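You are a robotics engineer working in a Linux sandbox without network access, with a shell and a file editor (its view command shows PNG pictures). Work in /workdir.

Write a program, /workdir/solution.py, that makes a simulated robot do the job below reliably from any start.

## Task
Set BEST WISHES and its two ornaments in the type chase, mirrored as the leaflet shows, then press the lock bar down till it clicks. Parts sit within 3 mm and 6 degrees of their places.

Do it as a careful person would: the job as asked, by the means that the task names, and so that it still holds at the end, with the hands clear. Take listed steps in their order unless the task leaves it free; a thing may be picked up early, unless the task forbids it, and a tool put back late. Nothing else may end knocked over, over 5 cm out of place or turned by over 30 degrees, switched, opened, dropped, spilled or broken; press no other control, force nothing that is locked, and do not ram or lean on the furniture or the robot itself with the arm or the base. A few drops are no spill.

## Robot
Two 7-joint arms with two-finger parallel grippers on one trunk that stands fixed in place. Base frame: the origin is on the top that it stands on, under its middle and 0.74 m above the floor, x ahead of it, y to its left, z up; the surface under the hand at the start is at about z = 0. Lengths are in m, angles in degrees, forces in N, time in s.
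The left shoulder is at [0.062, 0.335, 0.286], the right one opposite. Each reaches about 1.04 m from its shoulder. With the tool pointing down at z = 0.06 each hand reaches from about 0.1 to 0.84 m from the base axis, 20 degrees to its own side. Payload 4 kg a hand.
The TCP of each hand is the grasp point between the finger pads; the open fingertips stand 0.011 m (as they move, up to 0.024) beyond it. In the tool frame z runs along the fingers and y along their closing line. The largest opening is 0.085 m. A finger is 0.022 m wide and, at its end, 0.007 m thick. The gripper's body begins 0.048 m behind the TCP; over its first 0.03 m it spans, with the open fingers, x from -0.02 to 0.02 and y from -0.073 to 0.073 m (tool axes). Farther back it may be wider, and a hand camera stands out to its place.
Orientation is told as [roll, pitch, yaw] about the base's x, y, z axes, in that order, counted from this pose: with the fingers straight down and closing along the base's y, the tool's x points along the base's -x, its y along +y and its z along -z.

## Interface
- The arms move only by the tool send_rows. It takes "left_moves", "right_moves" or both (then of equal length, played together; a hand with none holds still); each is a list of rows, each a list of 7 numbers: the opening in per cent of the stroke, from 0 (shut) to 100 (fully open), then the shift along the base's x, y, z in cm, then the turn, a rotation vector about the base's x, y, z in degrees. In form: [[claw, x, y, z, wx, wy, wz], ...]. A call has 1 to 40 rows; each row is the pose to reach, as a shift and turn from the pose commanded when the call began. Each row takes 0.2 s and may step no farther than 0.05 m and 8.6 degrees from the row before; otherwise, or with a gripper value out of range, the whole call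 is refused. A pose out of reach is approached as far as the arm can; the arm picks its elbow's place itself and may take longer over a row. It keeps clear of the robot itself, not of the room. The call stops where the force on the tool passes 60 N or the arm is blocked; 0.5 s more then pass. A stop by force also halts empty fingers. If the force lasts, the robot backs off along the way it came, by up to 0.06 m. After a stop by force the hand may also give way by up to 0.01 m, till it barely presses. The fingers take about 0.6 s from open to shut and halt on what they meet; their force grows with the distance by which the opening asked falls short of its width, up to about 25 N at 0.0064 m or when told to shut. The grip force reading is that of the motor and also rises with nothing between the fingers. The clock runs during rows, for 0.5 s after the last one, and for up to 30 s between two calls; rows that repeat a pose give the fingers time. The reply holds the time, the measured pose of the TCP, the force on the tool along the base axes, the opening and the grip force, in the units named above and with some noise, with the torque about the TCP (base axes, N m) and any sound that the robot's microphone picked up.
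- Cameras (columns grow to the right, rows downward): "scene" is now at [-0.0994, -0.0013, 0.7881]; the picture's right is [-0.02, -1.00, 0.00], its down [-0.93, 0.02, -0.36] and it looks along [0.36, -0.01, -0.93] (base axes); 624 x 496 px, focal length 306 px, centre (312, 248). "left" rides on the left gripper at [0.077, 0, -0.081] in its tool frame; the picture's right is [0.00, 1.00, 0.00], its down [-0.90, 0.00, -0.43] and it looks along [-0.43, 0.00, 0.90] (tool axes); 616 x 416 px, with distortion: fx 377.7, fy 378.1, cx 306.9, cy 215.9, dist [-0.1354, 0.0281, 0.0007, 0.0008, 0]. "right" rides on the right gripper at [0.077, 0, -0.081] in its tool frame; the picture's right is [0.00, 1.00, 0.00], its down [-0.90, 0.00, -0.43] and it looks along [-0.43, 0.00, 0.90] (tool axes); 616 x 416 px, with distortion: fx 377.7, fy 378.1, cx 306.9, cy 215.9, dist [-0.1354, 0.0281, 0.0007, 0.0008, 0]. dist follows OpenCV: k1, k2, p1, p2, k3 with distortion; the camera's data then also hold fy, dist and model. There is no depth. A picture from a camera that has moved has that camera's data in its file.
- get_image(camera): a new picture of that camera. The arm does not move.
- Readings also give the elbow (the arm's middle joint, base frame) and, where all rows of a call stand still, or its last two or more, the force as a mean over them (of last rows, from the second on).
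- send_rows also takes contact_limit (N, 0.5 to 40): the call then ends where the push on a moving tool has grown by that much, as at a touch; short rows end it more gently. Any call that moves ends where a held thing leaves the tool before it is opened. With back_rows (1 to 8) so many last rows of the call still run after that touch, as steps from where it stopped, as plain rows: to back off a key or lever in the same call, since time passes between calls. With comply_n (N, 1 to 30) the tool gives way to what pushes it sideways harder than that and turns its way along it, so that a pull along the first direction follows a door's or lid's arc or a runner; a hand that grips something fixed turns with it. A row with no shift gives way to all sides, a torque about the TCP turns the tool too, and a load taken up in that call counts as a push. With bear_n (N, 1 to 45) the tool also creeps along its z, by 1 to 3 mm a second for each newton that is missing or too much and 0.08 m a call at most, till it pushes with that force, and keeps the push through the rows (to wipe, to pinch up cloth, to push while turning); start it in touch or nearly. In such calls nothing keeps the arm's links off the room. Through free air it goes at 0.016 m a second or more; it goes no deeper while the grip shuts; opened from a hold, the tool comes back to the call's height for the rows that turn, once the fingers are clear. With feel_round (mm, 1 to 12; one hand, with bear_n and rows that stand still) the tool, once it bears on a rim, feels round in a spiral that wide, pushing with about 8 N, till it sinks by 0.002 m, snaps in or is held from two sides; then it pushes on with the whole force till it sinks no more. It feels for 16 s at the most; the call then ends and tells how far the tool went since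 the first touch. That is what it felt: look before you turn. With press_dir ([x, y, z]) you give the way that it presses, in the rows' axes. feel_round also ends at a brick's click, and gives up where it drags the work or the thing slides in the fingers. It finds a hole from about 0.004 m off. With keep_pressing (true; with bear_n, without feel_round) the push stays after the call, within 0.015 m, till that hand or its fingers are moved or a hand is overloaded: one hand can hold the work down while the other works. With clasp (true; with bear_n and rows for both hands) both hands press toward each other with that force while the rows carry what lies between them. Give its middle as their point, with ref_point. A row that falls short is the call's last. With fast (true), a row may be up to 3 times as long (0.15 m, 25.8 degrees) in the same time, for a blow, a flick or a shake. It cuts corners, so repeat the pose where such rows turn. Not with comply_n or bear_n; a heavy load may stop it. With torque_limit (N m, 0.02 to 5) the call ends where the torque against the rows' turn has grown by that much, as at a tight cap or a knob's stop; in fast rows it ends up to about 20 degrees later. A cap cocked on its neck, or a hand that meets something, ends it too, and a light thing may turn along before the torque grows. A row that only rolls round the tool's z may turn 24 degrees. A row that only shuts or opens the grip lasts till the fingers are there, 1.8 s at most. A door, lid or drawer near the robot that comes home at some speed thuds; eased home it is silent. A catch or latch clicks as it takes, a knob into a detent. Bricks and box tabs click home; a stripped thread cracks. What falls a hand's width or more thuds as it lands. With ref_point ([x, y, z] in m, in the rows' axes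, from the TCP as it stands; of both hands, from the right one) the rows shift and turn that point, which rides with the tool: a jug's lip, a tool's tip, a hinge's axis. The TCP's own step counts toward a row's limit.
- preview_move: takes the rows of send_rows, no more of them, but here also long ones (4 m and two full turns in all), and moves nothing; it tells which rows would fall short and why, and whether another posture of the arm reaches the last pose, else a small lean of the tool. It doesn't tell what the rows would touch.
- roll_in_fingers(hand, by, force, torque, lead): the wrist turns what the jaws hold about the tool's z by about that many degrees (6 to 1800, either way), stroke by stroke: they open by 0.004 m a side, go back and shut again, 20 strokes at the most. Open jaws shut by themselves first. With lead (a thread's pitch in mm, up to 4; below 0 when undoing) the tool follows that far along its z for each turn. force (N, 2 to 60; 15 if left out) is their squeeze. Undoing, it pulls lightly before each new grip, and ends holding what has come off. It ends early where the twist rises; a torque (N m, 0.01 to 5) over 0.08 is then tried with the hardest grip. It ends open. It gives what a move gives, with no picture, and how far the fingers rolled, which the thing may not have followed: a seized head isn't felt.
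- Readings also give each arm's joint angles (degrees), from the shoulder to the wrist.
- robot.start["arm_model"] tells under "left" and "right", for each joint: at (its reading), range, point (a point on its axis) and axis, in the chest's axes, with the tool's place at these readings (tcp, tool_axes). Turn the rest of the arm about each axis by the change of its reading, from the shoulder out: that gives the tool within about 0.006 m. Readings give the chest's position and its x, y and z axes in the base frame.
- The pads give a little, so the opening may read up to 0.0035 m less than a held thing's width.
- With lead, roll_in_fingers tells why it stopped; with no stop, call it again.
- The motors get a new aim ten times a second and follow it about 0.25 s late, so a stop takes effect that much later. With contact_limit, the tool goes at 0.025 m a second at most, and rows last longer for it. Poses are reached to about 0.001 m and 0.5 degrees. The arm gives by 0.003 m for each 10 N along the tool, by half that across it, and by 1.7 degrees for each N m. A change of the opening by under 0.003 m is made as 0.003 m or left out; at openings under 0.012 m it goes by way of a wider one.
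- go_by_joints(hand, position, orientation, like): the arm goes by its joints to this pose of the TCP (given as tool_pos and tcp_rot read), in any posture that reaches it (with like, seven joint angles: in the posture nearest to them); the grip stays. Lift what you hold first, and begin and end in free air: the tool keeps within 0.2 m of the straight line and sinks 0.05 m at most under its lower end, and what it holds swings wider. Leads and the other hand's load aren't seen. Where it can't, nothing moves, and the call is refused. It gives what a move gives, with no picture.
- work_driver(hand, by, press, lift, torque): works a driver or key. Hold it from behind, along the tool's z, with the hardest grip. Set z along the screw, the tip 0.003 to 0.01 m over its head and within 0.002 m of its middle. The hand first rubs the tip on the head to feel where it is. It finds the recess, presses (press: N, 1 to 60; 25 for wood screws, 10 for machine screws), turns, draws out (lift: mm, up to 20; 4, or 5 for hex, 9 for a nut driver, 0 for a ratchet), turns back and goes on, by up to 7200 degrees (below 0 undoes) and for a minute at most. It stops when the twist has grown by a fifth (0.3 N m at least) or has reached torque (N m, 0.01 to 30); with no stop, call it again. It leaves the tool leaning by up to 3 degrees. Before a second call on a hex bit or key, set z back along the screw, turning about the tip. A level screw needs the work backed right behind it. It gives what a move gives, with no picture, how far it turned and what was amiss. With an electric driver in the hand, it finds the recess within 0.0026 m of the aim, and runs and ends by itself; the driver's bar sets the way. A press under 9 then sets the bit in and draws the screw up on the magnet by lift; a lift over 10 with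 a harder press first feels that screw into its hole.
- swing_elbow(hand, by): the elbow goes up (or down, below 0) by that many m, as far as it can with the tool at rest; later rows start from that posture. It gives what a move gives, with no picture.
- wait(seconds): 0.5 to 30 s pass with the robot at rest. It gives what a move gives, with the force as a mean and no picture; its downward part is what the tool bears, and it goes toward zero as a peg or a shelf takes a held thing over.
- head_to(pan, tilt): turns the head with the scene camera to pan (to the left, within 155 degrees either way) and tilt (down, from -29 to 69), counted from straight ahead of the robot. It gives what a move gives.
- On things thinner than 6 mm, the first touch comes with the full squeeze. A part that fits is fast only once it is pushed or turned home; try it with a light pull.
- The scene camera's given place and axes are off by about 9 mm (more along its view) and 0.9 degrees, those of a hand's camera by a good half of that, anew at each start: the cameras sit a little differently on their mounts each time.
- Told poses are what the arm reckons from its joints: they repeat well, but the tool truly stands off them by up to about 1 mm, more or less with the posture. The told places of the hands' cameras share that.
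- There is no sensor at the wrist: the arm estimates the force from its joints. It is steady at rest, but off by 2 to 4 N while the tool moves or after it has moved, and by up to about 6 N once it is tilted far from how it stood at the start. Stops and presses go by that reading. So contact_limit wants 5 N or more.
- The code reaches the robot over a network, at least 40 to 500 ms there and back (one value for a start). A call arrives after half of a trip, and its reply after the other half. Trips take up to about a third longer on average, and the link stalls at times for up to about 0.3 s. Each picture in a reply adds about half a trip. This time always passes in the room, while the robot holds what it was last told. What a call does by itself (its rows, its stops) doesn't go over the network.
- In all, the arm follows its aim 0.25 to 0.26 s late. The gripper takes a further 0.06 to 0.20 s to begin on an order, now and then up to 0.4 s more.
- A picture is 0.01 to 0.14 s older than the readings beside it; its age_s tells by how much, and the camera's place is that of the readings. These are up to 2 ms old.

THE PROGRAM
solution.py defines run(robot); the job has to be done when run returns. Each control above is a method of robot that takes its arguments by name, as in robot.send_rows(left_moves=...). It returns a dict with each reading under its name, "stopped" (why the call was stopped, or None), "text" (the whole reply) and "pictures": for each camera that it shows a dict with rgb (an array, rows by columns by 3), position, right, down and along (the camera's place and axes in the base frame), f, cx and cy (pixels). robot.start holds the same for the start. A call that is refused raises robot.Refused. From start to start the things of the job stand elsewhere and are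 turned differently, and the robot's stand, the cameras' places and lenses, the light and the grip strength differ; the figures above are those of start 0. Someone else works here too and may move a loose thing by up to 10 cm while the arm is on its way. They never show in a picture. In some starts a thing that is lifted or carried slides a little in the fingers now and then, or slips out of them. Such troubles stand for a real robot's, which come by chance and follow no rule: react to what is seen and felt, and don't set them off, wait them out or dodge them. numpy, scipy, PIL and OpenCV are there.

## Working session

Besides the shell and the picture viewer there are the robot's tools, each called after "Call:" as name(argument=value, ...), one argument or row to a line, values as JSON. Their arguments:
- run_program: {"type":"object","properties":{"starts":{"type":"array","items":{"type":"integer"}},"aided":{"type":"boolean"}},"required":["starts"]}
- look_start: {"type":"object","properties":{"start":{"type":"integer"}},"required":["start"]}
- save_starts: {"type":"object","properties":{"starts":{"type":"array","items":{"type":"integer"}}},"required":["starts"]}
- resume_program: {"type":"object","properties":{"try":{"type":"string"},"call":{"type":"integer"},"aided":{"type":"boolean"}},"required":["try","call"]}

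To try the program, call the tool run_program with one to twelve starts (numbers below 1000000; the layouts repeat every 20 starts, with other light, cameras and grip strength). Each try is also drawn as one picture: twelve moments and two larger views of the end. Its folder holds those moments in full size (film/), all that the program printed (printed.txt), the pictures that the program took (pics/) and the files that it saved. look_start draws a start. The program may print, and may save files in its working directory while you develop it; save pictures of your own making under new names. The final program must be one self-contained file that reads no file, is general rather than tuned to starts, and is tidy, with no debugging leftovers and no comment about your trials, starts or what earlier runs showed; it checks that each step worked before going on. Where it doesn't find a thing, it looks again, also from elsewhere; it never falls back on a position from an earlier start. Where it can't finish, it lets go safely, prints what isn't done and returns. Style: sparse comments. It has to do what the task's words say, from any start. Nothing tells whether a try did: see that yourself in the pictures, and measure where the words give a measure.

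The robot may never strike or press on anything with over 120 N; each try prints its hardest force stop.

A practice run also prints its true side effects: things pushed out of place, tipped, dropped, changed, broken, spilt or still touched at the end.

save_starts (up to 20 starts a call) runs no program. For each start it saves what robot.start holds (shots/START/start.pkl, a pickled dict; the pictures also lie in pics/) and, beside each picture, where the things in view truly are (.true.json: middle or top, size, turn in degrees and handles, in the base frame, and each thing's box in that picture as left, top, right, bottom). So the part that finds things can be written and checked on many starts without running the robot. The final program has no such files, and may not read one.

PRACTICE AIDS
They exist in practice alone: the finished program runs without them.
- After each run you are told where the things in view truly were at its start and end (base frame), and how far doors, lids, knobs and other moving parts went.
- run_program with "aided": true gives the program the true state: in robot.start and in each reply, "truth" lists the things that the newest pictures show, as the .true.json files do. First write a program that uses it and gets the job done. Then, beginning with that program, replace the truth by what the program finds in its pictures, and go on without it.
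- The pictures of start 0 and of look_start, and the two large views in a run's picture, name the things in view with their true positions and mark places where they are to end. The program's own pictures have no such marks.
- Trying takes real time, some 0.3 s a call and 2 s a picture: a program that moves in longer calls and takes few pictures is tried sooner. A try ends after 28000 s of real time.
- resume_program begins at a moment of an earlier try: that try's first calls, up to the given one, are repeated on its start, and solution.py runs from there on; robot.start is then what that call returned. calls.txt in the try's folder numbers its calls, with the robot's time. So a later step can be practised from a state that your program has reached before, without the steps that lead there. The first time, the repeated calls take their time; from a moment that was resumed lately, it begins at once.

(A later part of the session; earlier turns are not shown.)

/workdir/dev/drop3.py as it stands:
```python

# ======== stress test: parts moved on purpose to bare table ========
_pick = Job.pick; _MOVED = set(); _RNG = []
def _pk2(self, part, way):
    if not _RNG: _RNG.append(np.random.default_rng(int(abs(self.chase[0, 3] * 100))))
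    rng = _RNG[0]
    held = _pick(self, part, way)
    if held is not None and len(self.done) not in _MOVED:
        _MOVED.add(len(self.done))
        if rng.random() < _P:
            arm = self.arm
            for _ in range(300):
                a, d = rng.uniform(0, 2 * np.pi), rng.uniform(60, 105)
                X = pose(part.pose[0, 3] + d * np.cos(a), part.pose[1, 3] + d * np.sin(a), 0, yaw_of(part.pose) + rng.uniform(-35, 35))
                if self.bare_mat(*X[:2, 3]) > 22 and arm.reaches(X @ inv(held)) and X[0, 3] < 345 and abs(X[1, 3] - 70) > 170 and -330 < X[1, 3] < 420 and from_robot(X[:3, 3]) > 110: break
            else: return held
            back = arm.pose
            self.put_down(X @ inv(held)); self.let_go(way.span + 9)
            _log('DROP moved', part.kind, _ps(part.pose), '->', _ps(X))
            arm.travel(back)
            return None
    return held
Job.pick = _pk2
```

```bash
cd /workdir; cat src/g_job.py; cat src/f_grasps.py
```

```text
# ---- the job ----

UPRIGHT, ANY_WAY = (-15, 0, 15), tuple(range(-180, 180, 15))
CARRY = 43
CALIBRATION = ((15, 0, 150, 0, 0), (0, 30, 125, 30, 0), (0, -30, 110, 65, 0), (25, -35, 120, -30, 0),
               (0, 25, 110, -65, 0), (35, 0, 85, 0, 0), (-30, 0, 85, 0, 8))
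ALL_ROUND = ((-85, 10, -85), (-40, 25, 0), (40, 25, 0), (85, 10, 85))


def forme():
    """Every part in the order of setting, with its place in the chase."""
    places = []
    for y, kinds in ROWS:
        edges = ROW_START + np.cumsum([WIDTH[kind] for kind in kinds])
        places += [(kind, pose(edge - WIDTH[kind] / 2, y, FLOOR)) for kind, edge in zip(kinds, edges)]
    return places + [('bar', pose((ROW_END + CHANNEL_END) / 2, 0, FLOOR))]


def all_round(arm, x, y):
    """Poses from which the hand's camera sees every side of a thing."""
    poses = (arm.drawn_in(pose(min(x, 305), y, 0, FACING + yaw) @ arm.tool(arm.side * along, arm.side * across, CLEAR))
             for yaw, along, across in ALL_ROUND)
    return [T for T in poses if T is not None]


class Job:
    def __init__(self, robot):
        self.robot, self.arms, self.arm = robot, [Arm(robot, 'right'), Arm(robot, 'left')], None
        self.chase, self.loose, self.done, self.homes = None, [], [], []
        self.source, self.tried = None, []

    def work(self):
        for arm in reversed(self.arms):
            here = arm.pose
            arm.go(pose(min(0, 330 - here[0, 3]), 0, max(0, 360 - here[2, 3])) @ here)
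            arm.take_posture(PARK)
        self.find_chase()
        for arm in self.arms:
            self.use(arm)
            self.calibrate()
            for y in (80, 220, 360):
                self.survey(self.look_down_on(260, -arm.side * y), 260, -arm.side * y, UPRIGHT)
        self.homes = [part.pose[:2, 3] for part in self.loose]
        side = 0
        for kind, place in forme():
            part = self.choose(kind, side)
            side = np.sign((part.pose - self.chase)[1, 3])
            self.set_part(part, place)
            self.done.append((kind, place))
        doubtful = self.unconfirmed(self.done)
        self.use(None)
        return doubtful

    def use(self, arm):
        """Only one arm at a time is over the table."""
        if arm is not self.arm:
            if self.arm:
                self.arm.stand_by()
                self.arm.take_posture(PARK)
            self.arm = arm
            if arm:
                arm.take_posture(READY)

    # -- looking --

    def seated(self, but=None):
        return [box for kind, place in self.done if place is not but for box in solids(kind, self.chase @ place)]

    def known(self):
        return self.seated() + [box for part in self.loose for box in solids(part.kind, part.pose)]

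    def obstacles(self):
        return self.known() + chase_solids(self.chase)

    def look_down_on(self, x, y, opening=85):
        arm = self.arm
        poses = [pose(min(x, 330), y, 170, FACING) @ arm.tool(-arm.side * (50 - 4 * k), 0, 0, -arm.side * (18 - 3 * k))
                 for k in range(13)]
        arm.visit(next(filter(arm.reaches, poses), poses[6]), opening)
        return arm.look()

    def find_chase(self):
        for pan in (None, 25, -25):
            if pan:
                self.robot.head_to(pan=pan, tilt=65)
            view = View(self.robot.get_image(camera='scene')['pictures']['scene'])
            for score, T in matches(view, 'chase', pose(270, 0, 0, FACING), 400, tuple(range(-90, 90, 6)), 2):
                found = fit('chase', T, [view], (5, 5, 0, 0, 0, 5), (3, 2))
                if score > .65 and merit(found) > .6:
                    self.chase = found.pose
                    return
        raise Stuck('the chase is not to be seen')

    def search_chase(self, view, depth=1, others=()):
        """Looks for the chase round its last known place, either end first."""
        def fitted(T):
            boxes = [box for kind, place in self.done for box in solids(kind, T @ place)] + list(others)
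            return fit('chase', T, [view], (8, 8, depth, .5, .5, 5), (12, 6, 3, 2), boxes)

        guesses = matches(view, 'chase', self.chase, 130, range(-60, 61, 6), 2)
        found = best(fitted(T @ pose(yaw=turn)) for _, T in guesses for turn in ((0,) if self.done else (0, 180)))
        if found and merit(found) > .65:
            self.chase = pose(*found.pose[:2, 3], 0, yaw_of(found.pose))
            return found.pose

    def refind_chase(self, kind=None, held=None):
        """Gives a view of the chase from higher up; the hand may be holding a part."""
        for shift in ((0, 0), (0, 90), (0, -90), (-70, 0), (70, 0)):
            view = self.look_down_on(*self.chase[:2, 3] + shift, None if kind else 85)
            if self.search_chase(view, others=solids(kind, self.arm.pose @ held) if kind else ()) is not None:
                return view
        raise Stuck('the chase is no longer to be seen')

    def track_chase(self, view, others=()):
        found = best(fit('chase', self.chase, [view], (3, 3, 1, .3, .3, 2), reaches, self.seated() + list(others))
                     for reaches in ((4, 3, 2), (12, 6, 3, 2)))
        if merit(found) > .65:
            self.chase = pose(*found.pose[:2, 3], 0, yaw_of(found.pose))
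            return found.pose

    def calibrate(self):
        """Finds how the hand's camera sits on its mount from several views of the chase."""
        arm = self.arm
        for _ in range(3):
            arm.mount, traces, x = np.eye(4), [], np.zeros(9)
            for along, across, z, yaw, lean in CALIBRATION:
                above = pose(np.clip(self.chase[0, 3], 200, 300), self.chase[1, 3], 0, FACING + yaw)
                arm.go(above @ arm.tool(arm.side * along, across, z, lean), opening=85)
                view = arm.look()
                if traces:
                    T = fit('chase', self.chase, [view], (8, 8, 5, .5, .5, 2), (16, 8, 4, 2)).pose
                else:
                    T, start = self.search_chase(view, 12), self.chase
                    if T is None:
                        break
                traces.append(Trace(view, 'chase', T, 2))

                def misses(v):
                    for trace in traces:
                        trace.view.mount = nudge(v[:6])
                    return np.concatenate([trace.miss(start @ pose(v[6], v[7], 0, v[8])) for trace in traces])

                weight = np.concatenate([trace.weight for trace in traces])
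                for scale in (4, 1.5, .7):
                    x = solve(misses, weight, x, (6, 6, 10, .8, .8, .8, 15, 15, 3), scale)
                arm.mount, self.chase = nudge(x[:6]), start @ pose(x[6], x[7], 0, x[8])
            else:
                misses(x)
                shares = [np.average(np.abs(t.miss(self.chase)) < 2, weights=t.weight + 1e-6)
                          for t in traces if t.count > 20]
                if len(shares) > 4 and min(shares) > .7:
                    arm.grey = np.median(view.sample(view.project(self.chase, plane(45, 5) + (0, 0, 15))), (0, 1))
                    return arm.find_pads([trace.view for trace in traces])
            self.use(None)
            self.find_chase()
            self.use(arm)
        raise Stuck('the %s camera could not be calibrated on the chase' % arm.name)

    def survey(self, view, x, y, yaws):
        """Brings the list of loose parts up to date with the view; gives the parts that are new to it."""
        def gone(part):
            return (apart(part.pose, pose(x, y)) < 130 and view.shows_whole(part.kind, part.pose)
                    and fit(part.kind, part.pose, [view], (2, 2, 3, 0, 0, 3), (3, 2)).agree < .45)

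        self.loose, new = [part for part in self.loose if not gone(part)], []
        for part in find_parts(view, pose(x, y, 3, FACING), 150, yaws):
            rivals = [other for other in self.loose if apart(other.pose, part.pose) < 12]
            if all(apart(part.pose, box.pose) > 8 for box in self.seated()):
                if not rivals:
                    new.append(part)
                if all(part.agree > rival.agree for rival in rivals):
                    self.forget(*rivals)
                    self.loose.append(part)
        return new

    def forget(self, *parts):
        self.loose = [part for part in self.loose if all(part is not other for other in parts)]

    def take_arm_for(self, x, y):
        self.use(max(self.arms, key=lambda arm: (len(all_round(arm, x, y)), arm is self.arm)))

    def examine(self, kind, place):
        """Looks at a place from all round and tells how the part lies there."""
        self.take_arm_for(*place[:2])
        arm = self.arm
        views = [arm.look() for T in all_round(arm, *place[:2]) if arm.visit(T, 85)]
        if len(views) > 1:
            self.track_chase(views[1])
            maps = [evidence(view, kind, arm.grey, self.known()) for view in views]
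            score, part = fit_any_way(kind, place, views, maps, self.obstacles())
            if score > 1.15 and part.agree > (.8 if part.pose[2, 2] > .9 else .6):
                return part

    def seek(self, kind, near):
        """Looks for a part whose place is not known: round near, then all over the table."""
        wanted = [k for k, _ in forme()[len(self.done):]].count(kind)
        right, left = np.percentile([home[1] for home in self.homes], (0, 100))
        grid = sorted(product((170, 290), np.linspace(right, left, 6)), key=lambda p: apart(pose(*p), near))
        tried = []
        for x, y in [near[:2, 3], *grid]:
            self.take_arm_for(x, y)
            view, grey = self.look_down_on(x, y), self.arm.grey
            unsure = [part for part in self.survey(view, x, y, ANY_WAY) if part.agree < .85 or part.pose[2, 3] > 8]
            self.forget(*unsure)
            parts = [part for part in self.loose if part.kind == kind]
            if len(parts) >= wanted:
                return min(parts, key=lambda part: apart(part.pose, near))
            places = [((part.pose @ MIDDLE)[:3, 3], part if part.agree > .68 and part.pose[2, 3] < 8 else None)
                      for part in unsure if part.kind == kind]
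            places += [(p, None) for p in blobs(view, evidence(view, kind, grey, self.known()), pose(x, y, 15), 130)]
            for place, upright in places:
                on_table = 60 < place[0] < 375 and right - 90 < place[1] < left + 90 and from_robot(place) > 75
                if on_table and all(norm((place - other)[:2]) > 20 for other in tried):
                    tried.append(place)
                    part = self.examine(kind, place) or upright
                    if part:
                        return part
        raise Stuck('%s is not to be found' % kind)

    def in_hand(self, view, kind, held):
        """The part's pose in the tool frame; it can only shift and turn in the plane of the pads."""
        T = self.arm.pose @ held
        found = best(fit(kind, T @ pose(z=-sunk), [view], (3, .7, 3, .3, 3, .5), (8, 4, 2)) for sunk in (0, 4, 8))
        return inv(self.arm.pose) @ found.pose if merit(found) > .35 else held

    # -- handling --

    def holding(self, kind):
        return abs(self.arm.opening - span(kind)) < 2

    def tries(self, hand):
        """How often the hand has been about there for the present part to no end."""
        return sum(close_to(hand, T, 20, 25) for T in self.tried)

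    def straight_ways(self, part, place):
        """Grasps with which the part can go right into the chase, the most upright for each arm."""
        kind, T, ways = part.kind, part.pose, []
        for arm in self.arms if T[2, 2] > .9 else ():
            for lean in sorted(range(-20, 21), key=abs):
                G = setting_grasp(arm, kind, lean)
                if all(arm.reaches(lifted(X @ G, h)) for X in (T, self.chase @ place) for h in (0, 45)):
                    room, opening = best_opening(T @ G, span(kind), self.obstacles())
                    if room > 1.2 and self.tries(T @ G) < 2:
                        ways.append((abs(lean) + 4 * (arm is not self.arm), Way(arm, G, span(kind), opening, None)))
                    break
        return [way for _, way in sorted(ways, key=lambda way: way[0])]

    def bare_mat(self, x, y):
        """How far it is from a place between the trays to the nearest thing."""
        to_trays = [norm(np.subtract(home, (x, y))) - 45 for home in self.homes]
        return min([distance((x, y, 10), box) for box in self.obstacles()] + to_trays)

    def free_spots(self):
        ys, spots = [home[1] for home in self.homes], []
        grid = product(range(180, 281, 25), np.arange(min(ys), max(ys), 15))
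        for spot in sorted(grid, key=lambda p: abs(p[0] - 230) / 2 - self.bare_mat(*p)):
            if self.bare_mat(*spot) > 38 and all(norm(np.subtract(spot, other)) > 40 for other in spots):
                spots.append(spot)
        return spots

    def roundabout_ways(self, part):
        """Grasps with which the part can be put down on the bare mat, lying better than it does."""
        T, obstacles, spots, ways = part.pose, self.obstacles(), self.free_spots(), []
        near, on_bare_mat = nearby(obstacles, T[:3, 3], 160), self.bare_mat(*T[:2, 3]) > 20
        for (cost, G, width, opening), arm in product(any_grasps(part, near, on_bare_mat), self.arms):
            if not all(arm.reaches(X) for X in (T @ G, T @ G @ pose(z=-26), lifted(T @ G, 70))):
                continue
            cost += 80 * self.tries(T @ G) + 20 * (arm is not self.arm) + 20 * (1 + (T @ G)[2, 2])
            ends = ((cost + more + 2 * k, pose(*spot) @ hand) for more, hand in rests(arm, part.kind, G)
                    for k, spot in enumerate(spots))
            ends = ((total + 40 * self.tries(rest), rest) for total, rest in sorted(ends, key=lambda end: end[0])
                    if arm.reaches(rest) and arm.reaches(lifted(rest, 70))
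                    and clearance(apply(rest, hand_points(width, 9)), obstacles) > 2)
            ways += [(total, Way(arm, G, width, opening, rest)) for total, rest in islice(ends, 6)]
        least = min((total for total, _ in ways), default=0)
        ways.sort(key=lambda way: ((way[0] - least) // 40, way[1].arm is not self.arm, way[0]))
        return [way for _, way in ways]

    def plan(self, part, place):
        def feasible(way):
            self.use(way.arm)
            arm, hand = way.arm, part.pose @ way.grasp
            if way.rest is None:
                carry = lifted(hand, 40), self.chase @ place @ way.grasp
            else:
                carry = arm.route(hand, way.rest, way.rest[2, 3] + 70)
            return arm.can_follow(*arm.route(arm.pose, hand @ pose(z=-26), CLEAR), hand, *carry)

        way = (next(filter(feasible, self.straight_ways(part, place)), None)
               or next(filter(feasible, self.roundabout_ways(part)[:150]), None))
        if way is None:
            raise Stuck('%s cannot be reached' % part.kind)
        return way

    def pick(self, part, way):
        """Grips the part and lifts it; gives its pose in the tool frame."""
        kind, T, arm, G = part.kind, part.pose, way.arm, way.grasp
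        for _ in range(3):
            if not arm.visit(T @ G @ pose(z=-26), way.opening):
                self.tried.append(T @ G)
                return None
            view = arm.look()
            seen = best(fit(kind, X, [view], (3, 3, 3, *5 * np.abs(T[2, :3])), (5, 3, 2), self.obstacles())
                        for X in [T] + [X for _, X in matches(view, kind, T, 12, UPRIGHT, 1)])
            if merit(seen) < .5:
                if way.rest is None:
                    return None
                break
            shift, T = apart(T, seen.pose), seen.pose
            if shift < 4:
                break
        arm.go(T @ G @ pose(z=-20))
        arm.go(T @ G, step=4, contact_limit=8)
        if (inv(arm.pose) @ T @ G)[2, 3] < 4:
            arm.grip(0)
        if not (self.holding(kind) if way.rest is None else 8 < arm.opening < min(way.span + 5, way.opening - 2)):
            self.tried.append(T @ G)
            self.let_go(way.opening)
            return None
        self.source, held = arm.pose, inv(arm.pose) @ T
        held[1, 3] = inv(G)[1, 3]
        arm.go(lifted(arm.pose, max(CARRY - T[2, 3], 15) if way.rest is None else 70), step=15)
        return held

    def put_down(self, hand):
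        """Tells whether the hand got there with its load."""
        arm = self.arm
        there = arm.opening > 8 and arm.travel(lifted(hand, 12), hand[2, 3] + 70, step=25)
        if there:
            arm.go(lifted(hand, -2), step=3, contact_limit=6)
        return there

    def put_back(self):
        """Lowers what the hand still holds where it came from or, failing that, where it is."""
        arm = self.arm
        if not self.put_down(self.source) and arm.opening > 8:
            arm.go(lifted(arm.pose, 25 - arm.pose[2, 3]), step=5, contact_limit=6)

    def align(self, kind, entry, held):
        """Brings the part to just over its place, by the chase and the part as one picture shows them."""
        arm, chase = self.arm, self.chase
        for height in (CARRY - FLOOR, FLOOR + 3.5):
            for _ in range(3):
                if not arm.go(chase @ lifted(entry, height) @ inv(held), step=25) or not self.holding(kind):
                    return None, held
                view = arm.look()
                held = self.in_hand(view, kind, held)
                chase = self.track_chase(view, solids(kind, arm.pose @ held))
                if chase is not None:
                    break
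                self.refind_chase(kind, held)
                chase, height = self.chase, CARRY - FLOOR
            else:
                raise Stuck('the chase cannot be made out')
        return chase, held

    def insert(self, kind, place, held):
        """Lowers the part into its slot, a block beside its place and then sideways against its neighbour."""
        arm = self.arm
        entry = place if kind == 'bar' else place @ pose(x=7)
        for dx, dy in ((0, 0), (0, 0), (.8, .9), (.8, -.9), (-.8, .9), (-.8, -.9)):
            chase, held = self.align(kind, entry, held)
            if chase is None:
                return False

            def tool_at(X, height):
                return chase @ lifted(X, height) @ inv(held)

            def standing():
                return (inv(chase) @ arm.pose @ held)[2, 3] - FLOOR

            aim = entry @ pose(dx, dy)
            arm.go(tool_at(aim, FLOOR + 2), tool_at(aim, -.5), step=2, contact_limit=6)
            if 3 < standing() < FLOOR - 1.5:
                arm.go(tool_at(entry, -.5), step=2, contact_limit=12)
            if not self.holding(kind):
                return False
            if standing() < 3.5:
                if kind == 'bar':
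                    self.press()
                else:
                    arm.go(tool_at(place @ pose(x=-1.5), max(standing(), 0) + .3), step=2.5, contact_limit=9)
                return True
            arm.go(lifted(arm.pose, FLOOR + 6 - standing()), step=5)
        raise Stuck('%s does not go into the chase' % kind)

    def clicked(self):
        return 'snap' in self.arm.heard or 'click' in self.arm.heard

    def press(self):
        for force in (18, 28, 40):
            if not self.clicked():
                self.arm.send([self.arm.pose] * 6, bear_n=force, press_dir=[0, 0, -1])

    def let_go(self, opening):
        self.arm.grip(opening)
        self.arm.go(self.arm.pose @ pose(z=-35), step=15)
        self.source = None

    def in_place(self, view, kind, place):
        chase = self.track_chase(view, solids(kind, self.chase @ place))
        if chase is None:
            return False
        others = solids('chase', chase) + self.seated(but=place)
        seen = fit(kind, chase @ place, [view], (3, 1, 2, 0, 0, 2), (6, 3, 2), others)
        off = inv(chase @ place) @ seen.pose
        return merit(seen) > .55 and (np.abs(off[:3, 3]) < (1.6, 1.6, 2.5)).all() and abs(yaw_of(off)) < 3

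    def unconfirmed(self, parts):
        """The kinds of those parts that are not seen in their places from any of a few views."""
        for shift in (None, (-25, -40), (25, 40)):
            if parts:
                view = self.look_down_on(*self.chase[:2, 3] + shift) if shift else self.refind_chase()
                parts = [(kind, place) for kind, place in parts if not self.in_place(view, kind, place)]
        return [kind for kind, _ in parts]

    def is_set(self, kind, place):
        if kind == 'bar':
            return self.clicked()
        return self.in_place(self.arm.look(), kind, place) or not self.unconfirmed([(kind, place)])

    def within_reach(self, chase, margin):
        """Whether the empty places can be reached, also if they were nearer to the robot by margin."""
        def reached(kind, T):
            return T[0, 3] > 135 and any(arm.reaches(T @ setting_grasp(arm, kind, lean))
                                         for arm, lean in product(self.arms, (0, -10, 10, -20, 20)))

        return all(reached(kind, pose(x) @ chase @ place)
                   for x in (-margin, 0) for kind, place in forme()[len(self.done):])

    def better_stand(self):
        """The nearest handy pose to which the chase can slide without meeting a tray or a part."""
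        def room(shift):
            return distance(things, *solids('chase', pose(*shift) @ self.chase)).min()

        things = [(x, y, FLOOR) for x, y in self.homes + [part.pose[:2, 3] for part in self.loose]]
        shifts = sorted(np.array(list(product(range(-120, 121, 10), repeat=2))), key=norm)
        for margin, shift in product((40, 20), shifts):
            if min(room(shift * k / 4) for k in range(1, 5)) >= min(45, room((0, 0))):
                if self.within_reach(pose(*shift) @ self.chase, margin):
                    return pose(*shift) @ self.chase

    def slide_chase(self, goal):
        """Draws the chase along the table by one of its walls."""
        for wall, arm in product(WALLS, sorted(self.arms, key=lambda arm: arm is not self.arm)):
            G = wall @ arm.tool(z=FLOOR + 3 + fingertip(WALL_WIDTH))
            start, end = self.chase @ G, goal @ G
            room, opening = best_opening(start, WALL_WIDTH, self.known())
            if room > 3 and arm.reaches(start) and arm.reaches(end):
                self.use(arm)
                if arm.can_follow(*arm.route(arm.pose, start, CLEAR), end) and arm.visit(lifted(start, 30), opening):
                    if arm.go(start, step=4, contact_limit=8):
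                        arm.grip(0)
                        if abs(arm.opening - WALL_WIDTH) < 4:
                            arm.go(end, step=5, contact_limit=20)
                            self.chase = pose(*(arm.pose - start)[:2, 3]) @ self.chase
                    self.let_go(opening)
                    return self.refind_chase()

    def keep_chase_in_reach(self):
        for _ in range(3):
            goal = None if self.within_reach(self.chase, 12) else self.better_stand()
            if goal is not None:
                self.slide_chase(goal)

    def choose(self, kind, side):
        """Of equal blocks it takes the nearest, from the two sides of the chase in turn."""
        parts = [part for part in self.loose if part.kind == kind]
        if not parts:
            return self.seek(kind, self.chase)
        return min(parts, key=lambda p: apart(p.pose, self.chase) + 1000 * (side * (p.pose - self.chase)[1, 3] > 0))

    def set_part(self, part, place):
        kind, self.tried = part.kind, []
        for _ in range(15):
            self.keep_chase_in_reach()
            self.forget(part)
            way = self.plan(part, place)
            held, last = self.pick(part, way), part.pose
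            if held is not None:
                self.arm.heard = ''
                if way.rest is None:
                    arrived = self.holding(kind) and self.insert(kind, place, held)
                else:
                    arrived = self.put_down(way.rest)
                    self.tried.append(way.rest)
                if not arrived:
                    self.tried.append(self.source)
                    self.put_back()
                last = self.arm.pose @ held
                self.let_go(way.span + 9)
                if arrived and way.rest is None and self.is_set(kind, place):
                    return
            part = self.seek(kind, last)
        raise Stuck('%s could not be set' % kind)

    def give_up(self):
        if self.source is not None:
            self.put_back()
            self.let_go(self.arm.opening + 9)
        self.use(None)


def run(robot):
    job = Job(robot)
    try:
        doubtful = job.work()
        print('The forme is set and the bar has clicked.')
        if doubtful:
            print('Not seen in place at the end: %s.' % ', '.join(doubtful))
    except Exception as trouble:
        left = [kind for kind, _ in forme()[len(job.done):]]
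        print('Stopped: %s. Not done: %s.' % (trouble, ', '.join(left) or 'parking the arms'))
        try:
            job.give_up()
        except (Stuck, robot.Refused) as trouble:
            print('The arms could not be parked: %s' % trouble)


# ---- ways to hold a part ----

# grasp is the hand in the part's frame; rest is where the hand puts the part down, None if it goes into the chase.
Way = namedtuple('Way', 'arm grasp span opening rest')
LEANS = range(-50, 51, 10)
TRAY_RIM = 13.5
WALL_WIDTH = CHASE[1] / 2 - WALL
WALLS = ([pose(x, y) for x in (0, 30) for y in (WALL + WALL_WIDTH / 2, 0, -WALL - WALL_WIDTH / 2)]
         + [pose(CHANNEL_END + WALL_WIDTH / 2, 20, 0, yaw) for yaw in (90, -90)])


def span(kind):
    return HANDLE[1] if kind == 'bar' else DEPTH


def setting_grasp(arm, kind, lean):
    """Clear of the chase's top and of the neighbour in the row."""
    s, c = np.sin(np.radians(lean)), np.cos(np.radians(lean))
    if kind == 'bar':
        x, z = 2.5, PLATE[2] + 2.5
    else:
        x, z = max(0, 13 - WIDTH[kind] / 2), CHASE[2] - FLOOR + 1.5
    tip = fingertip(span(kind))
    return arm.tool(x + max(0, -12 * s) + tip * s, 0, z + 11 * abs(s) + tip * c, lean)


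@lru_cache(None)
def hand_points(width, slack):
    """Points on the fingers as they close on width, on the gripper's body and on the camera."""
    tip, inner = fingertip(width), (width + slack) / 2
    boxes = (((-11, width / 2, tip - 38), (11, inner + 7.5, tip), 6),
             ((-14, inner + 7, tip - 50), (14, inner + 20, tip - 17), 12),
             ((-20, 0, -78), (20, 73, -40), 16), ((-56, 0, -160), (40, 50, -78), 22),
             ((50, 0, -105), (100, 25, -68), 16), ((45, 0, -165), (88, 48, -105), 22))
    half = np.concatenate([skin(Box(None, np.array(a), np.array(b)), cell)[:, :3] for a, b, cell in boxes])
    return np.r_[half, half * (1, -1, 1)]


def best_opening(hand, width, obstacles, floor=0):
    """The room that the fingers have between the part and other things, and the opening that gives it."""
    return max((min(slack / 2, clearance(apply(hand, hand_points(width, slack)), obstacles, floor)), width + slack)
               for slack in (16, 11, 8, 5) if width + slack < 85)


def any_grasps(part, obstacles, on_bare_mat):
    """Grasps across any side of the part from above, each with its cost, its span and its opening."""
    boxes, T, pad = solids(part.kind), part.pose, plane(10, 2).reshape(-1, 3)[:, (0, 2, 1)]
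    floor = np.clip(lowest(part.kind, T), 0, 4)
    for box, turn, lean, along in product(boxes, QUARTER_TURNS, range(-40, 50, 10), (0, -6, 6)):
        axes = pose(*(box.low + box.high) / 2) @ turn @ pose(pitch=lean)
        if (T @ axes)[2, 2] > -.6:
            continue
        width = round(np.abs(axes[:3, 1]) @ (box.high - box.low), 1)
        others, options = obstacles + [other._replace(pose=T) for other in boxes if other is not box], []
        for depth in (4, 0, -4, -8):
            tip = axes @ pose(along, 0, depth)
            area, G = 4 * (distance(apply(tip, pad - (0, 0, 11)), box) < 0).sum(), tip @ pose(z=-fingertip(width))
            low = apply(T @ tip, [(-11, 0, 0), (11, 0, 0)])[:, 2].min()
            if area >= 50 and low > floor + 1.5:
                room, opening = best_opening(T @ G, width, others, floor)
                risk = 50 * max(0, 3 - room) + (0 if on_bare_mat else 15 * max(0, TRAY_RIM - low))
                if room > .8:
                    options.append((risk + max(0, 200 - area) / 5 + abs(along), G, width, opening))
        if options:
            yield min(options, key=lambda option: option[0])


def awkwardness(kind, T):
    """How far a part that lies flat is from standing upright and facing the way of the chase."""
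    if T[2, 2] < .5:
        return 100 * (1 - T[2, 2]) + 40 * (1 - np.abs(T[0, :2]).max()) + 60
    return 50 * (1 - facing(kind, T)[0, 1]) + 30 * (T[0, 1] < 0)


def rests(arm, kind, G):
    """Ways to turn the hand so that the part settles on a face, each with its cost."""
    for lean in LEANS:
        hand = arm.tool(lean=lean)
        X = hand @ inv(G)
        flat, tilt = levelled(X), np.degrees(np.arccos(min(1, np.abs(X[2, :3]).max())))
        if tilt < 20.5:
            hand = pose(*-(X @ MIDDLE)[:2, 3], -lowest(kind, X)) @ hand
            for yaw in range(-90, 91, 15):
                turn = pose(yaw=FACING + yaw)
                yield awkwardness(kind, turn @ flat) + tilt + abs(lean) / 5 + abs(yaw) / 8, turn @ hand
```

```bash
cd /workdir; sed -n 1,400p runs/022_start73530/log.txt | grep -n -A14 "^SLIDE" | cut -c1-330 | head -70; cat src/e_arm.py; cat src/a_head.py
```

```text
56:SLIDE (126.3 167.1 0.0|-98.7 t0.0) -> (206.3 157.1 0.0|-98.7 t0.0)
57-   133 stand_by<use<slide_chase (260.0 -309.6 170.2|-89.9 t18.1) n2 e [0.2 0.3 0.5] F [ 0.   1.7 -3.6] w85.3 
58-   146 visit<slide_chase<keep_chase_in_reach (171.8 160.4 67.5|81.3 t0.4) n8 e [ 0.6  0.2 -0. ] F [1.6 2.2 0.1] w35.2 
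59-   148 slide_chase<keep_chase_in_reach<set_part (170.9 160.6 37.4|81.2 t0.2) n9 e [-0.3  0.4 -0.2] F [0.8 3.4 0.9] w35.2 
60-   149 grip<slide_chase<keep_chase_in_reach (170.4 160.8 37.7|81.2 t0.3) n1 e [-0.5  0.2  0.3] F [-0.5  2.9  2.7] w18.8 
61-   151 slide_chase<keep_chase_in_reach<set_part (181.8 159.3 37.8|81.6 t0.6) n18 e [-69.4   9.1   0.3] F [2.2 2.5 0.5] w18.8 ['stopped in row 6 (right hand): the force on the tool changed by as much as was asked; the commanded pose now l']
62-   153 grip<let_go<slide_chase (178.5 159.4 37.9|81.1 t0.2) n1 e [-3.3  0.1  0.1] F [0.6 1.9 0.4] w34.8 
63-   154 let_go<slide_chase<keep_chase_in_reach (178.6 159.3 73.0|81.1 t0.3) n4 e [0.1 0.  0.1] F [-1.2  3.  -0.3] w34.8 
64-REFIND_CHASE
65-   156 visit<look_down_on<refind_chase (136.9 115.8 169.7|89.9 t18.1) n5 e [-0.  -0.4 -0.3] F [ 1.3  2.6 -2. ] w85.3 
66-   pic 20 look_down_on<refind_chase<h
67-   TRUTH type chase [137. 165.  10.] foot 0.0 yaw -98.0 tilt 0
68-   fit search_chase<refind_chase<h chase (135.6 164.6 -0.1|-98.1 t0.1) agree 1.00/158
69-SLID right (135.6 164.6 0.0|-98.1 t0.0)
70:SLIDE (135.6 164.6 0.0|-98.1 t0.0) -> (205.6 154.6 0.0|-98.1 t0.0)
71-   159 visit<slide_chase<keep_chase_in_reach (180.2 158.8 67.8|82.2 t0.2) n5 e [-0.3  0.5  0.3] F [0.  3.2 0.3] w35.2 
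72-   162 slide_chase<keep_chase_in_reach<set_part (180.9 158.0 36.6|81.7 t0.2) n9 e [ 0.4 -0.2 -0.9] F [-0.2  2.4  1. ] w35.2 
73-   163 grip<slide_chase<keep_chase_in_reach (181.3 158.1 37.0|81.7 t0.3) n1 e [0.4 0.1 0.4] F [0.3 2.4 1.1] w18.8 
74-   165 slide_chase<keep_chase_in_reach<set_part (202.6 155.0 37.8|82.2 t0.4) n15 e [-47.9   6.7   0.3] F [ 6.9  1.8 -0.8] w18.8 ['stopped in row 8 (right hand): the force on the tool changed by as much as was asked; the commanded pose now l']
75-   167 grip<let_go<slide_chase (202.5 154.9 37.7|82.2 t0.4) n1 e [-0.1 -0.1 -0.1] F [ 0.2  1.9 -0.3] w34.8 
76-   168 let_go<slide_chase<keep_chase_in_reach (198.6 156.0 73.1|81.7 t0.2) n4 e [-4.1  1.   0.4] F [ 0.   3.2 -0.3] w34.8 
77-REFIND_CHASE
78-   170 visit<look_down_on<refind_chase (157.1 111.2 169.5|90.2 t18.1) n5 e [-0.5 -0.2 -0.5] F [ 2.4  2.4 -1. ] w85.3 
79-   pic 21 look_down_on<refind_chase<h
80-   TRUTH type chase [158. 161.  10.] foot 0.0 yaw -98.0 tilt 0
81-   fit search_chase<refind_chase<h chase (156.8 160.9 -0.0|-97.5 t0.1) agree 1.00/158
82-SLID right (156.8 160.9 0.0|-97.5 t0.0)
83:SLIDE (156.8 160.9 0.0|-97.5 t0.0) -> (206.8 160.9 0.0|-97.5 t0.0)
84-   173 visit<slide_chase<keep_chase_in_reach (202.4 155.1 67.4|82.6 t0.3) n5 e [ 0.5  0.1 -0.1] F [-0.7  3.5 -0.1] w35.2 
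85-   176 slide_chase<keep_chase_in_reach<set_part (201.6 154.6 38.0|82.6 t0.3) n9 e [-0.3 -0.4  0.5] F [0.7 2.  0. ] w35.2 
86-   177 grip<slide_chase<keep_chase_in_reach (202.5 154.8 38.0|82.4 t0.1) n1 e [ 0.9  0.2 -0. ] F [2.7 2.3 0.8] w18.8 
87-   179 slide_chase<keep_chase_in_reach<set_part (206.9 155.0 37.9|83.0 t0.6) n11 e [-45.    0.    0.4] F [3.7 1.8 0.8] w18.8 ['stopped in row 5 (right hand): the force on the tool changed by as much as was asked; the commanded pose now l']
88-   180 grip<let_go<slide_chase (204.4 155.6 37.1|82.6 t0.3) n1 e [-2.5  0.6 -0.8] F [0.7 2.  1.4] w34.8 
89-   181 let_go<slide_chase<keep_chase_in_reach (204.6 154.4 73.0|82.5 t0.3) n4 e [ 0.1 -1.1  0.9] F [ 1.5  1.9 -1. ] w34.8 
90-REFIND_CHASE
91-   183 visit<look_down_on<refind_chase (161.8 110.6 169.1|89.8 t17.9) n5 e [-0.1 -0.3 -0.9] F [ 1.9  1.7 -1.4] w85.3 
92-   pic 22 look_down_on<refind_chase<h
93-   TRUTH type chase [162. 161.  10.] foot 0.0 yaw -97.0 tilt 0
94-   fit search_chase<refind_chase<h chase (160.8 160.6 -0.1|-96.6 t0.1) agree 1.00/158
95-SLID right (160.8 160.6 0.0|-96.6 t0.0)
96-PLAN right span 25.0 opening 41.0
97-PICK heart(274.9 -124.7 5.1|-90.1 t0.0)
--
125:SLIDE (161.2 160.7 0.0|-96.6 t0.0) -> (211.2 160.7 0.0|-96.6 t0.0)
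126-   209 visit<slide_chase<keep_chase_in_reach (206.8 154.5 67.8|83.4 t0.3) n5 e [ 0.5 -1.   0.3] F [-0.2  2.6 -0.9] w34.0 
127-   212 slide_chase<keep_chase_in_reach<set_part (206.4 155.8 37.0|83.3 t0.2) n9 e [ 0.1  0.3 -0.6] F [-0.3  2.8  0.9] w34.0 
128-   213 grip<slide_chase<keep_chase_in_reach (206.6 155.9 37.2|83.2 t0.3) n1 e [0.2 0.1 0.2] F [0.1 3.7 1.7] w18.8 
129-   215 slide_chase<keep_chase_in_reach<set_part (214.8 156.5 37.2|83.8 t0.4) n11 e [-41.5   1.   -0.3] F [ 4.4  3.9 -0.5] w18.8 ['stopped in row 6 (right hand): the force on the tool changed by as much as was asked; the commanded pose now l']
130-   217 grip<let_go<slide_chase (214.8 156.5 37.2|83.9 t0.3) n1 e [-0. -0. -0.] F [-0.2  3.4 -0.6] w34.8 
131-   218 let_go<slide_chase<keep_chase_in_reach (211.4 155.2 72.3|83.4 t0.3) n4 e [-3.6 -1.2  0.1] F [-1.1  1.8 -1.2] w34.8 
132-REFIND_CHASE
133-   220 visit<look_down_on<refind_chase (169.9 111.9 170.1|90.1 t18.3) n5 e [0.2 0.2 0.1] F [1.6 2.8 0.5] w85.3 
134-   pic 27 look_down_on<refind_chase<h
135-   TRUTH type chase [170. 161.  10.] foot 0.0 yaw -96.0 tilt 0
136-   TRUTH heart ornament block [199. 218.  22.] foot 10.0 yaw -96.0 tilt 0
137-   fit search_chase<refind_chase<h chase (168.6 160.2 0.1|-95.7 t0.1) agree 0.98/154
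138-SLID right (168.6 160.2 0.0|-95.7 t0.0)
139:SLIDE (168.6 160.2 0.0|-95.7 t0.0) -> (208.6 150.2 0.0|-95.7 t0.0)
140-   223 visit<slide_chase<keep_chase_in_reach (213.2 155.5 67.3|84.3 t0.4) n5 e [-0.6 -0.2 -0.2] F [-1.1  2.5  0.1] w35.2 
141-   225 slide_chase<keep_chase_in_reach<set_part (213.6 156.4 37.5|84.3 t0.2) n9 e [-0.2  0.7 -0.1] F [0.3 1.6 0.8] w35.2 
142-   227 grip<slide_chase<keep_chase_in_reach (214.5 157.1 38.2|84.1 t0.3) n1 e [0.9 0.7 0.7] F [0.3 2.  0.1] w18.8 
143-   229 slide_chase<keep_chase_in_reach<set_part (228.1 152.9 38.4|84.3 t0.6) n10 e [-25.7   7.3   0.9] F [3.7 2.2 0.8] w18.8 ['stopped in row 7 (right hand): the force on the tool changed by as much as was asked; the commanded pose now l']
144-   230 grip<let_go<slide_chase (228.2 152.8 38.3|84.3 t0.6) n1 e [ 0.1 -0.1 -0.1] F [-0.7  2.   0.5] w34.8 
145-   232 let_go<slide_chase<keep_chase_in_reach (225.2 152.9 72.3|84.3 t0.1) n4 e [-3.2  0.3 -1. ] F [ 0.4  2.4 -1.3] w34.8 
146-REFIND_CHASE
147-   234 visit<look_down_on<refind_chase (182.2 106.7 169.7|89.9 t17.9) n5 e [-0.7 -0.8 -0.3] F [ 0.9  1.5 -1.8] w85.3 
148-   pic 28 look_down_on<refind_chase<h
149-   TRUTH type chase [184. 157.  10.] foot 0.0 yaw -96.0 tilt 0
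150-   TRUTH heart ornament block [212. 214.  22.] foot 10.0 yaw -96.0 tilt 0
151-   fit search_chase<refind_chase<h chase (182.2 156.4 0.2|-95.4 t0.1) agree 0.98/154


# ---- the arms ----

PARK, READY = (-10, -10, 0, 60, 0, 90, 90), (60, 28, 0, 82, 0, 70, 30)
TOOL_DOWN = np.diag([-1., 1, -1])
FACING, CLEAR = -90, 90


class Stuck(Exception):
    pass


def lifted(T, height):
    return pose(z=height) @ T


def from_robot(point):
    """The distance to the nearest of the robot's upright posts."""
    return norm(np.subtract([(0, 0), (62, 335), (62, -335)], point[:2]), axis=1).min()


class Arm:
    def __init__(self, robot, name):
        self.robot, self.name, self.side = robot, name, 1 if name == 'left' else -1
        self.reading, self.claw, self.heard = robot.start, 100., ''
        self.mount, self.offset, self.grey = np.eye(4), np.eye(4), np.ones(3)
        self.model, self.chest = robot.start['arm_model'][name], np.array(robot.start['chest position'])
        self.shoulder = 1000 * self.chest + (62, 335 * self.side, 0)

    @property
    def told(self):
        T = pose(*np.multiply(self.reading[self.name + '_tool_pos'], 1000))
        turn = Rotation.from_euler('xyz', self.reading[self.name + '_tcp_rot'], degrees=True)
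        T[:3, :3] = turn.as_matrix() @ TOOL_DOWN
        return T

    @property
    def pose(self):
        return self.told @ self.offset

    @property
    def opening(self):
        return 1000 * self.reading[self.name + '_gripper_width']

    def tool(self, x=0, y=0, z=0, lean=0):
        """The hand pointing down, closing along y, with its wrist leaning toward +x and its camera outboard."""
        return pose(x, y, z, pitch=lean) @ np.diag([self.side, -self.side, -1, 1])

    def reaches(self, T):
        """Each arm works across the table: on its own side the elbow would swing out over the table's end."""
        wrist, camera = apply(T, [(0, 0, -309.5), (100, 0, -68)])
        return (262 < norm(wrist - self.shoulder) < 715 and self.side * wrist[1] < 300 and self.side * T[1, 0] < .3
                and 40 < wrist[0] < 265 + .5 * wrist[2] and camera[0] < 340 + .7 * camera[2]
                and min(from_robot(wrist), from_robot(camera) + 20) > 130)

    def drawn_in(self, T):
        """T or, if it is too far, a pose that aims at the same place and leans toward the shoulder."""
        for lean in range(0, 31, 5):
            X = pose(*T[:3, 3] + (0, 1.5 * self.side * lean, lean / 2), roll=-self.side * lean) @ pose(*-T[:3, 3]) @ T
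            if self.reaches(X):
                return X

    def look(self):
        picture = self.robot.get_image(camera=self.name)['pictures'][self.name]
        return View(picture, self.mount, fingers(self.pose, self.opening))

    def find_pads(self, views):
        """Measures where the open pads are on the hand; the last of the views is of its present pose."""
        view = views[-1]
        view.rgb, view.hand = np.mean([v.rgb for v in views], 0), []
        pads = fit('pads', self.pose, [view], (3, 3, 3, 0, 0, 0), (12, 6, 3, 2))
        if merit(pads) > .8:
            self.offset = inv(self.told) @ pads.pose

    def take_posture(self, angles):
        M, T = self.model, np.eye(4)
        for point, axis, at, angle in zip(M['point'], M['axis'], M['at'], angles):
            T = T @ pose(*point) @ nudge([0, 0, 0, *(np.divide(axis, norm(axis)) * (angle - at))]) @ inv(pose(*point))
        turn = Rotation.from_matrix(T[:3, :3] @ np.transpose(M['tool_axes']) @ TOOL_DOWN)
        self.reading = self.robot.go_by_joints(hand=self.name, position=(apply(T, M['tcp']) + self.chest).tolist(),
                                               orientation=turn.as_euler('xyz', degrees=True).tolist(),
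                                               like=[float(a) for a in angles])
        if self.reading['stopped']:
            raise Stuck('the %s arm was stopped: %s' % (self.name, self.reading['stopped']))

    def moves(self, poses):
        start, goals = self.told, np.array(poses) @ inv(self.offset)
        rows = [np.r_[self.claw, (T - start)[:3, 3] / 10, turn_of(T @ inv(start))].tolist() for T in goals]
        return {self.name + '_moves': rows}

    def can_follow(self, *waypoints):
        return 'short' not in self.robot.preview_move(**self.moves(waypoints))['text']

    def send(self, poses, **options):
        self.reading = self.robot.send_rows(**self.moves(poses), **options)
        self.heard += ''.join(line for line in self.reading['text'].splitlines() if line.startswith('heard'))
        return not self.reading['stopped'] and close_to(self.pose, poses[-1], 4, 4)

    def go(self, *waypoints, step=40, opening=None, **options):
        """Moves along straight lines through the waypoints; tells whether the hand got there."""
        if opening is not None:
            self.claw = min(100., opening / .85)
        path = [self.pose]
        for T in waypoints:
            last = path[-1]
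            way = np.r_[apply(inv(last), T[:3, 3]), turn_of(inv(last) @ T)]
            count = int(max(norm(way[:3]) / step, norm(way[3:]) / 7.5)) + 1
            path += [last @ nudge(way * k / count) for k in range(1, count + 1)]
        parts = [path[first:first + 39] for first in range(1, len(path), 39)]
        return all(self.send(part + part[-1:], **options) for part in parts)

    def route(self, start, end, height):
        """Rises, crosses over no lower than height and comes down; in a wide turn the camera passes outboard."""
        up, over = (lifted(T, max(0, height - T[2, 3])) for T in (start, end))
        path = [up] if start[2, 3] < height - 2 else []
        if norm(turn_of(inv(up) @ over)) > 130:
            path.append(pose(*(up + over)[:3, 3] / 2, FACING) @ self.tool())
        return path + ([over, end] if end[2, 3] < height - 2 else [end])

    def travel(self, T, height=CLEAR, **options):
        return self.go(*self.route(self.pose, T, height), **options)

    def stand_by(self):
        self.go(lifted(self.pose, max(0, 150 - self.pose[2, 3])))
        self.take_posture(READY)

    def visit(self, T, opening):
        """Travels to T, afresh from the usual posture if the arm gets in its own way."""
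        if self.travel(T, opening=opening):
            return True
        self.stand_by()
        return self.travel(T)

    def grip(self, opening):
        self.claw = min(100., opening / .85)
        self.send([self.pose])
"""Sets BEST WISHES and its ornaments in the type chase and locks them in with the bar.

Lengths are in mm, angles in degrees, poses are 4x4 matrices. The frame of a part or of the chase has its origin in
the middle of its foot, x along the rows toward the lock bar, y toward the letters' heads and z up.
"""
from collections import namedtuple
from functools import lru_cache
from itertools import islice, product

import cv2
import numpy as np
from numpy.linalg import inv, norm
from scipy.ndimage import gaussian_filter1d
from scipy.spatial.transform import Rotation

# The forme as the leaflet shows it, from the closed end of the chase to the bar.
ROWS = ((22.95, ('heart', 'T', 'S', 'E', 'B', 'daisy')), (-22.95, ('S', 'E', 'H', 'S', 'I', 'W')))
WIDTH = {'heart': 21.7, 'daisy': 22.4, 'B': 20.4, 'E': 17.4, 'H': 22.0, 'I': 13.0, 'S': 18.9, 'T': 18.2, 'W': 29.0}
KINDS, SYMMETRIC = (*WIDTH, 'bar'), ('H', 'I', 'daisy', 'bar')
DEPTH, BODY, FACE = 25.0, 21.0, 23.0
PLATE, HANDLE = (21.8, 71.0, 12.7), (13.0, 39.6, 32.0)
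CHASE, FLOOR = (180.0, 110.0, 20.0), 10.0
ROW_START, ROW_END, CHANNEL_END, WALL, RIB = -71.0, 49.7, 72.3, 35.9, 10.05
PAD = 11.0, 42.6, 10.8
```

```bash
cd /workdir; ls runs/022_start73530 runs/022_start73530/film | head -50; cat runs/022_start73530/printed.txt | tail -30; cat dev/build.sh; cat dev/stress3.sh
```

```text
runs/022_start73530:
calls.txt
film
film.png
log.txt
pics
printed.txt
shots.pkl
solution.py

runs/022_start73530/film:
00_0s.png
01_31s.png
02_57s.png
03_80s.png
04_104s.png
05_135s.png
06_180s.png
07_225s.png
08_283s.png
09_353s.png
10_463s.png
11_562s.png
The forme is set and the bar has clicked.
#!/bin/bash
cd /workdir; cat src/[a-z]_*.py > dev/sol.py
if [ "$1" = dbg ]; then cat dev/sol.py dev/debug.py > solution.py; elif [ "$1" = final ]; then cp dev/sol.py solution.py; fi
#!/bin/bash
cd /workdir; dev/build.sh; (cat dev/sol.py dev/debug.py dev/drop3.py; echo "_P = ${1:-.35}") > solution.py
```

```bash
cd /workdir; sed -i 's/arm.go(end, step=5, contact_limit=20)/arm.go(end, step=5, contact_limit=36)/' src/g_job.py; dev/build.sh dbg; awk 'length>120' src/*.py; cat dev/debug.py | head -120; cat dev/drop3.py
```

```text
# ======== development logging ========
import pickle as _pk, sys as _sys, time as _time
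np.set_printoptions(precision=1, suppress=True, linewidth=220)
_LOG = open('log.txt', 'w'); _SHOTS = []; _KNOWN = []
def _log(*a): print(*a, file=_LOG, flush=True)
def _ps(T, sign=0): return '(%.1f %.1f %.1f|%.1f t%.1f)' % (*T[:3, 3], yaw_of(T), np.degrees(np.arccos(np.clip(T[2, 2] * (sign or np.sign(T[2, 2])), -1, 1))))
def _who(n=2):
    f = _sys._getframe(n); names = []
    while f and len(names) < 3:
        if f.f_code.co_name[0] not in '_<' and f.f_code.co_name not in ('run', 'work', 'go', 'travel'): names.append(f.f_code.co_name)
        f = f.f_back
    return '<'.join(names)
_send = Arm.send
def _s(self, rows, **o):
    ok = _send(self, rows, **o); r = self.reading; e = (self.pose - rows[-1])[:3, 3]
    _log('   %.0f %s %s n%d' % (r['time'], _who(), _ps(self.pose), len(rows)), 'e', e, 'F', np.array(r[self.name + '_wrist_force']), 'w%.1f' % self.opening,
         [l[:110] for l in r['text'].split('\n') if not l.startswith(('left_', 'right_', 'chest', 'head', 'time', 'left joints', 'right joints'))] or '')
    return ok
Arm.send = _s
_look = Arm.look
def _l(self):
    r = self.robot.get_image(camera=self.name); p = r['pictures'][self.name]
    _SHOTS.append(dict(p, name=_who(), cam=self.name, T=self.pose, grey=self.grey, w=self.opening, mount=self.mount, truth=r.get('truth')))
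    _log('   pic', len(_SHOTS) - 1, _who())
    for t in r.get('truth') or []:
        if not any(w in t['name'] for w in ('block', 'bar', 'chase', 'tray')): continue
        c = np.array(t['centre']) * 1e3; key = t['name']
        if not any(k == key and norm(c - o) < 2.5 for k, o in _KNOWN):
            if 'tray' not in key or any(k == key for k, o in _KNOWN): _log('   TRUTH', key, c, 'foot', t['foot_top_z'][0] * 1e3, 'yaw', t['yaw'], 'tilt', t['tilt'])
            _KNOWN.append((key, c))
    return View(p, self.mount, fingers(self.pose, self.opening))
Arm.look = _l
_best = best
def best(fits):
    f = _best(fits)
    if f and _sys._getframe(1).f_code.co_name != 'find_parts': _log('   fit', _who(), f.kind, _ps(f.pose), 'agree %.2f/%d' % (f.agree, f.edges))
    return f
_fit = fit
def fit(*a, **k):
    f = _fit(*a, **k)
    if _sys._getframe(1).f_code.co_name == 'in_place': _log('   placed', f.kind, _ps(inv(a[1]) @ f.pose), 'agree %.2f/%d' % (f.agree, f.edges))
    return f
def _wrap(name, after=None):
    g = getattr(Job, name)
    def h(self, *a, **k):
        if not after: _log(name.upper(), *[x for x in a if isinstance(x, str)], *[x.kind + _ps(x.pose, 1) for x in a if isinstance(x, Fit)])
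        r = g(self, *a, **k)
        if after: _log(name.upper(), after(self, a, r))
        return r
    setattr(Job, name, h)
for _n in ('pick', 'seek', 'refind_chase', 'find_chase', 'give_up', 'put_back', 'unconfirmed'): _wrap(_n)
_wrap('calibrate', lambda s, a, r: (s.arm.name, s.arm.mount[:3, 3], turn_of(s.arm.mount), s.arm.offset[:3, 3], _ps(s.chase)))
_wrap('survey', lambda s, a, r: ' '.join('%s%s%.2f' % (p.kind, _ps(p.pose), p.agree) for p in r))
_wrap('plan', lambda s, a, r: '%s span %.1f opening %.1f' % (r.arm.name, r.span, r.opening) + ('' if r.rest is None else ' ROUNDABOUT ' + _ps(a[0].pose @ r.grasp) + ' -> ' + _ps(r.rest) + ' part ' + _ps(r.rest @ inv(r.grasp), 1)))
_faw = fit_any_way
def fit_any_way(kind, place, views, *a):
    sc, f = _faw(kind, place, views, *a); _log("EXAMINE", len(_SHOTS) - len(views), kind, place, len(views), 'views', _ps(f.pose, 1), 'mid', (f.pose @ pose(z=11.5))[:3, 3], 'score %.2f agree %.2f' % (sc, f.agree)); return sc, f
_cf = Arm.can_follow
def _c(self, *w):
    t = self.robot.preview_move(**self.moves(w))['text']
    if 'short' in t: _log('   PREVIEW', self.name, _ps(w[-4 if len(w) > 3 else 1]), _ps(w[-1]), t.split('short: ')[1][:70])
    return 'short' not in t
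Arm.can_follow = _c
_wrap('in_hand', lambda s, a, r: 'change ' + _ps(inv(a[2]) @ r))
_run = run
def run(robot):
    t = _time.time()
    for u in robot.start.get('truth', []):
        _KNOWN.append((u['name'], np.array(u.get('centre', [0, 0, 0])) * 1e3))
        if 'chase' in u['name']: _log('TRUECHASE', *np.array(u['centre'][:2]) * 1e3, u['yaw'])
    try: _run(robot)
    finally:
        _log('real', _time.time() - t)
        _SHOTS[:] = _SHOTS[:400]
        for p in _SHOTS: p['rgb'] = cv2.imencode('.png', p['rgb'])[1]
        _pk.dump(_SHOTS, open('shots.pkl', 'wb'))
_ELB = [0]
_send2 = Arm.send
def _s2(self, rows, **o):
    ok = _send2(self, rows, **o); e = np.array(self.reading[self.name + '_elbow']) * 1e3
    if self.side * e[1] > 480 or e[2] < 400: _log('   ELBOW', self.name, e, _ps(self.pose), np.array(self.reading[self.name + '_joint angles']))
    return ok
Arm.send = _s2
_faw2 = fit_any_way; _CASES = []
def fit_any_way(kind, place, views, maps, others):
    sc, f = _faw2(kind, place, views, maps, others)
    _CASES.append(dict(kind=kind, place=place, first=len(_SHOTS) - len(views), n=len(views), others=[tuple(b) for b in others], pose=f.pose, score=sc, agree=f.agree))
    _pk.dump(_CASES, open('cases.pkl', 'wb'))
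    return sc, f

_give = Job.give_up
def _gu(self):
    import traceback; _log(traceback.format_exc()); return _give(self)
Job.give_up = _gu

_sl = Job.slide_chase
def _slc(self, goal):
    _log('SLIDE', _ps(self.chase), '->', _ps(goal)); r = _sl(self, goal); _log('SLID', self.arm.name, _ps(self.chase)); return r
Job.slide_chase = _slc

# ======== stress test: parts moved on purpose to bare table ========
_pick = Job.pick; _MOVED = set(); _RNG = []
def _pk2(self, part, way):
    if not _RNG: _RNG.append(np.random.default_rng(int(abs(self.chase[0, 3] * 100))))
    rng = _RNG[0]
    held = _pick(self, part, way)
    if held is not None and len(self.done) not in _MOVED:
        _MOVED.add(len(self.done))
        if rng.random() < _P:
            arm = self.arm
            for _ in range(300):
                a, d = rng.uniform(0, 2 * np.pi), rng.uniform(60, 105)
                X = pose(part.pose[0, 3] + d * np.cos(a), part.pose[1, 3] + d * np.sin(a), 0, yaw_of(part.pose) + rng.uniform(-35, 35))
                if self.bare_mat(*X[:2, 3]) > 22 and arm.reaches(X @ inv(held)) and X[0, 3] < 345 and abs(X[1, 3] - 70) > 170 and -330 < X[1, 3] < 420 and from_robot(X[:3, 3]) > 110: break
            else: return held
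            back = arm.pose
            self.put_down(X @ inv(held)); self.let_go(way.span + 9)
            _log('DROP moved', part.kind, _ps(part.pose), '->', _ps(X))
            arm.travel(back)
            return None
    return held
Job.pick = _pk2
```

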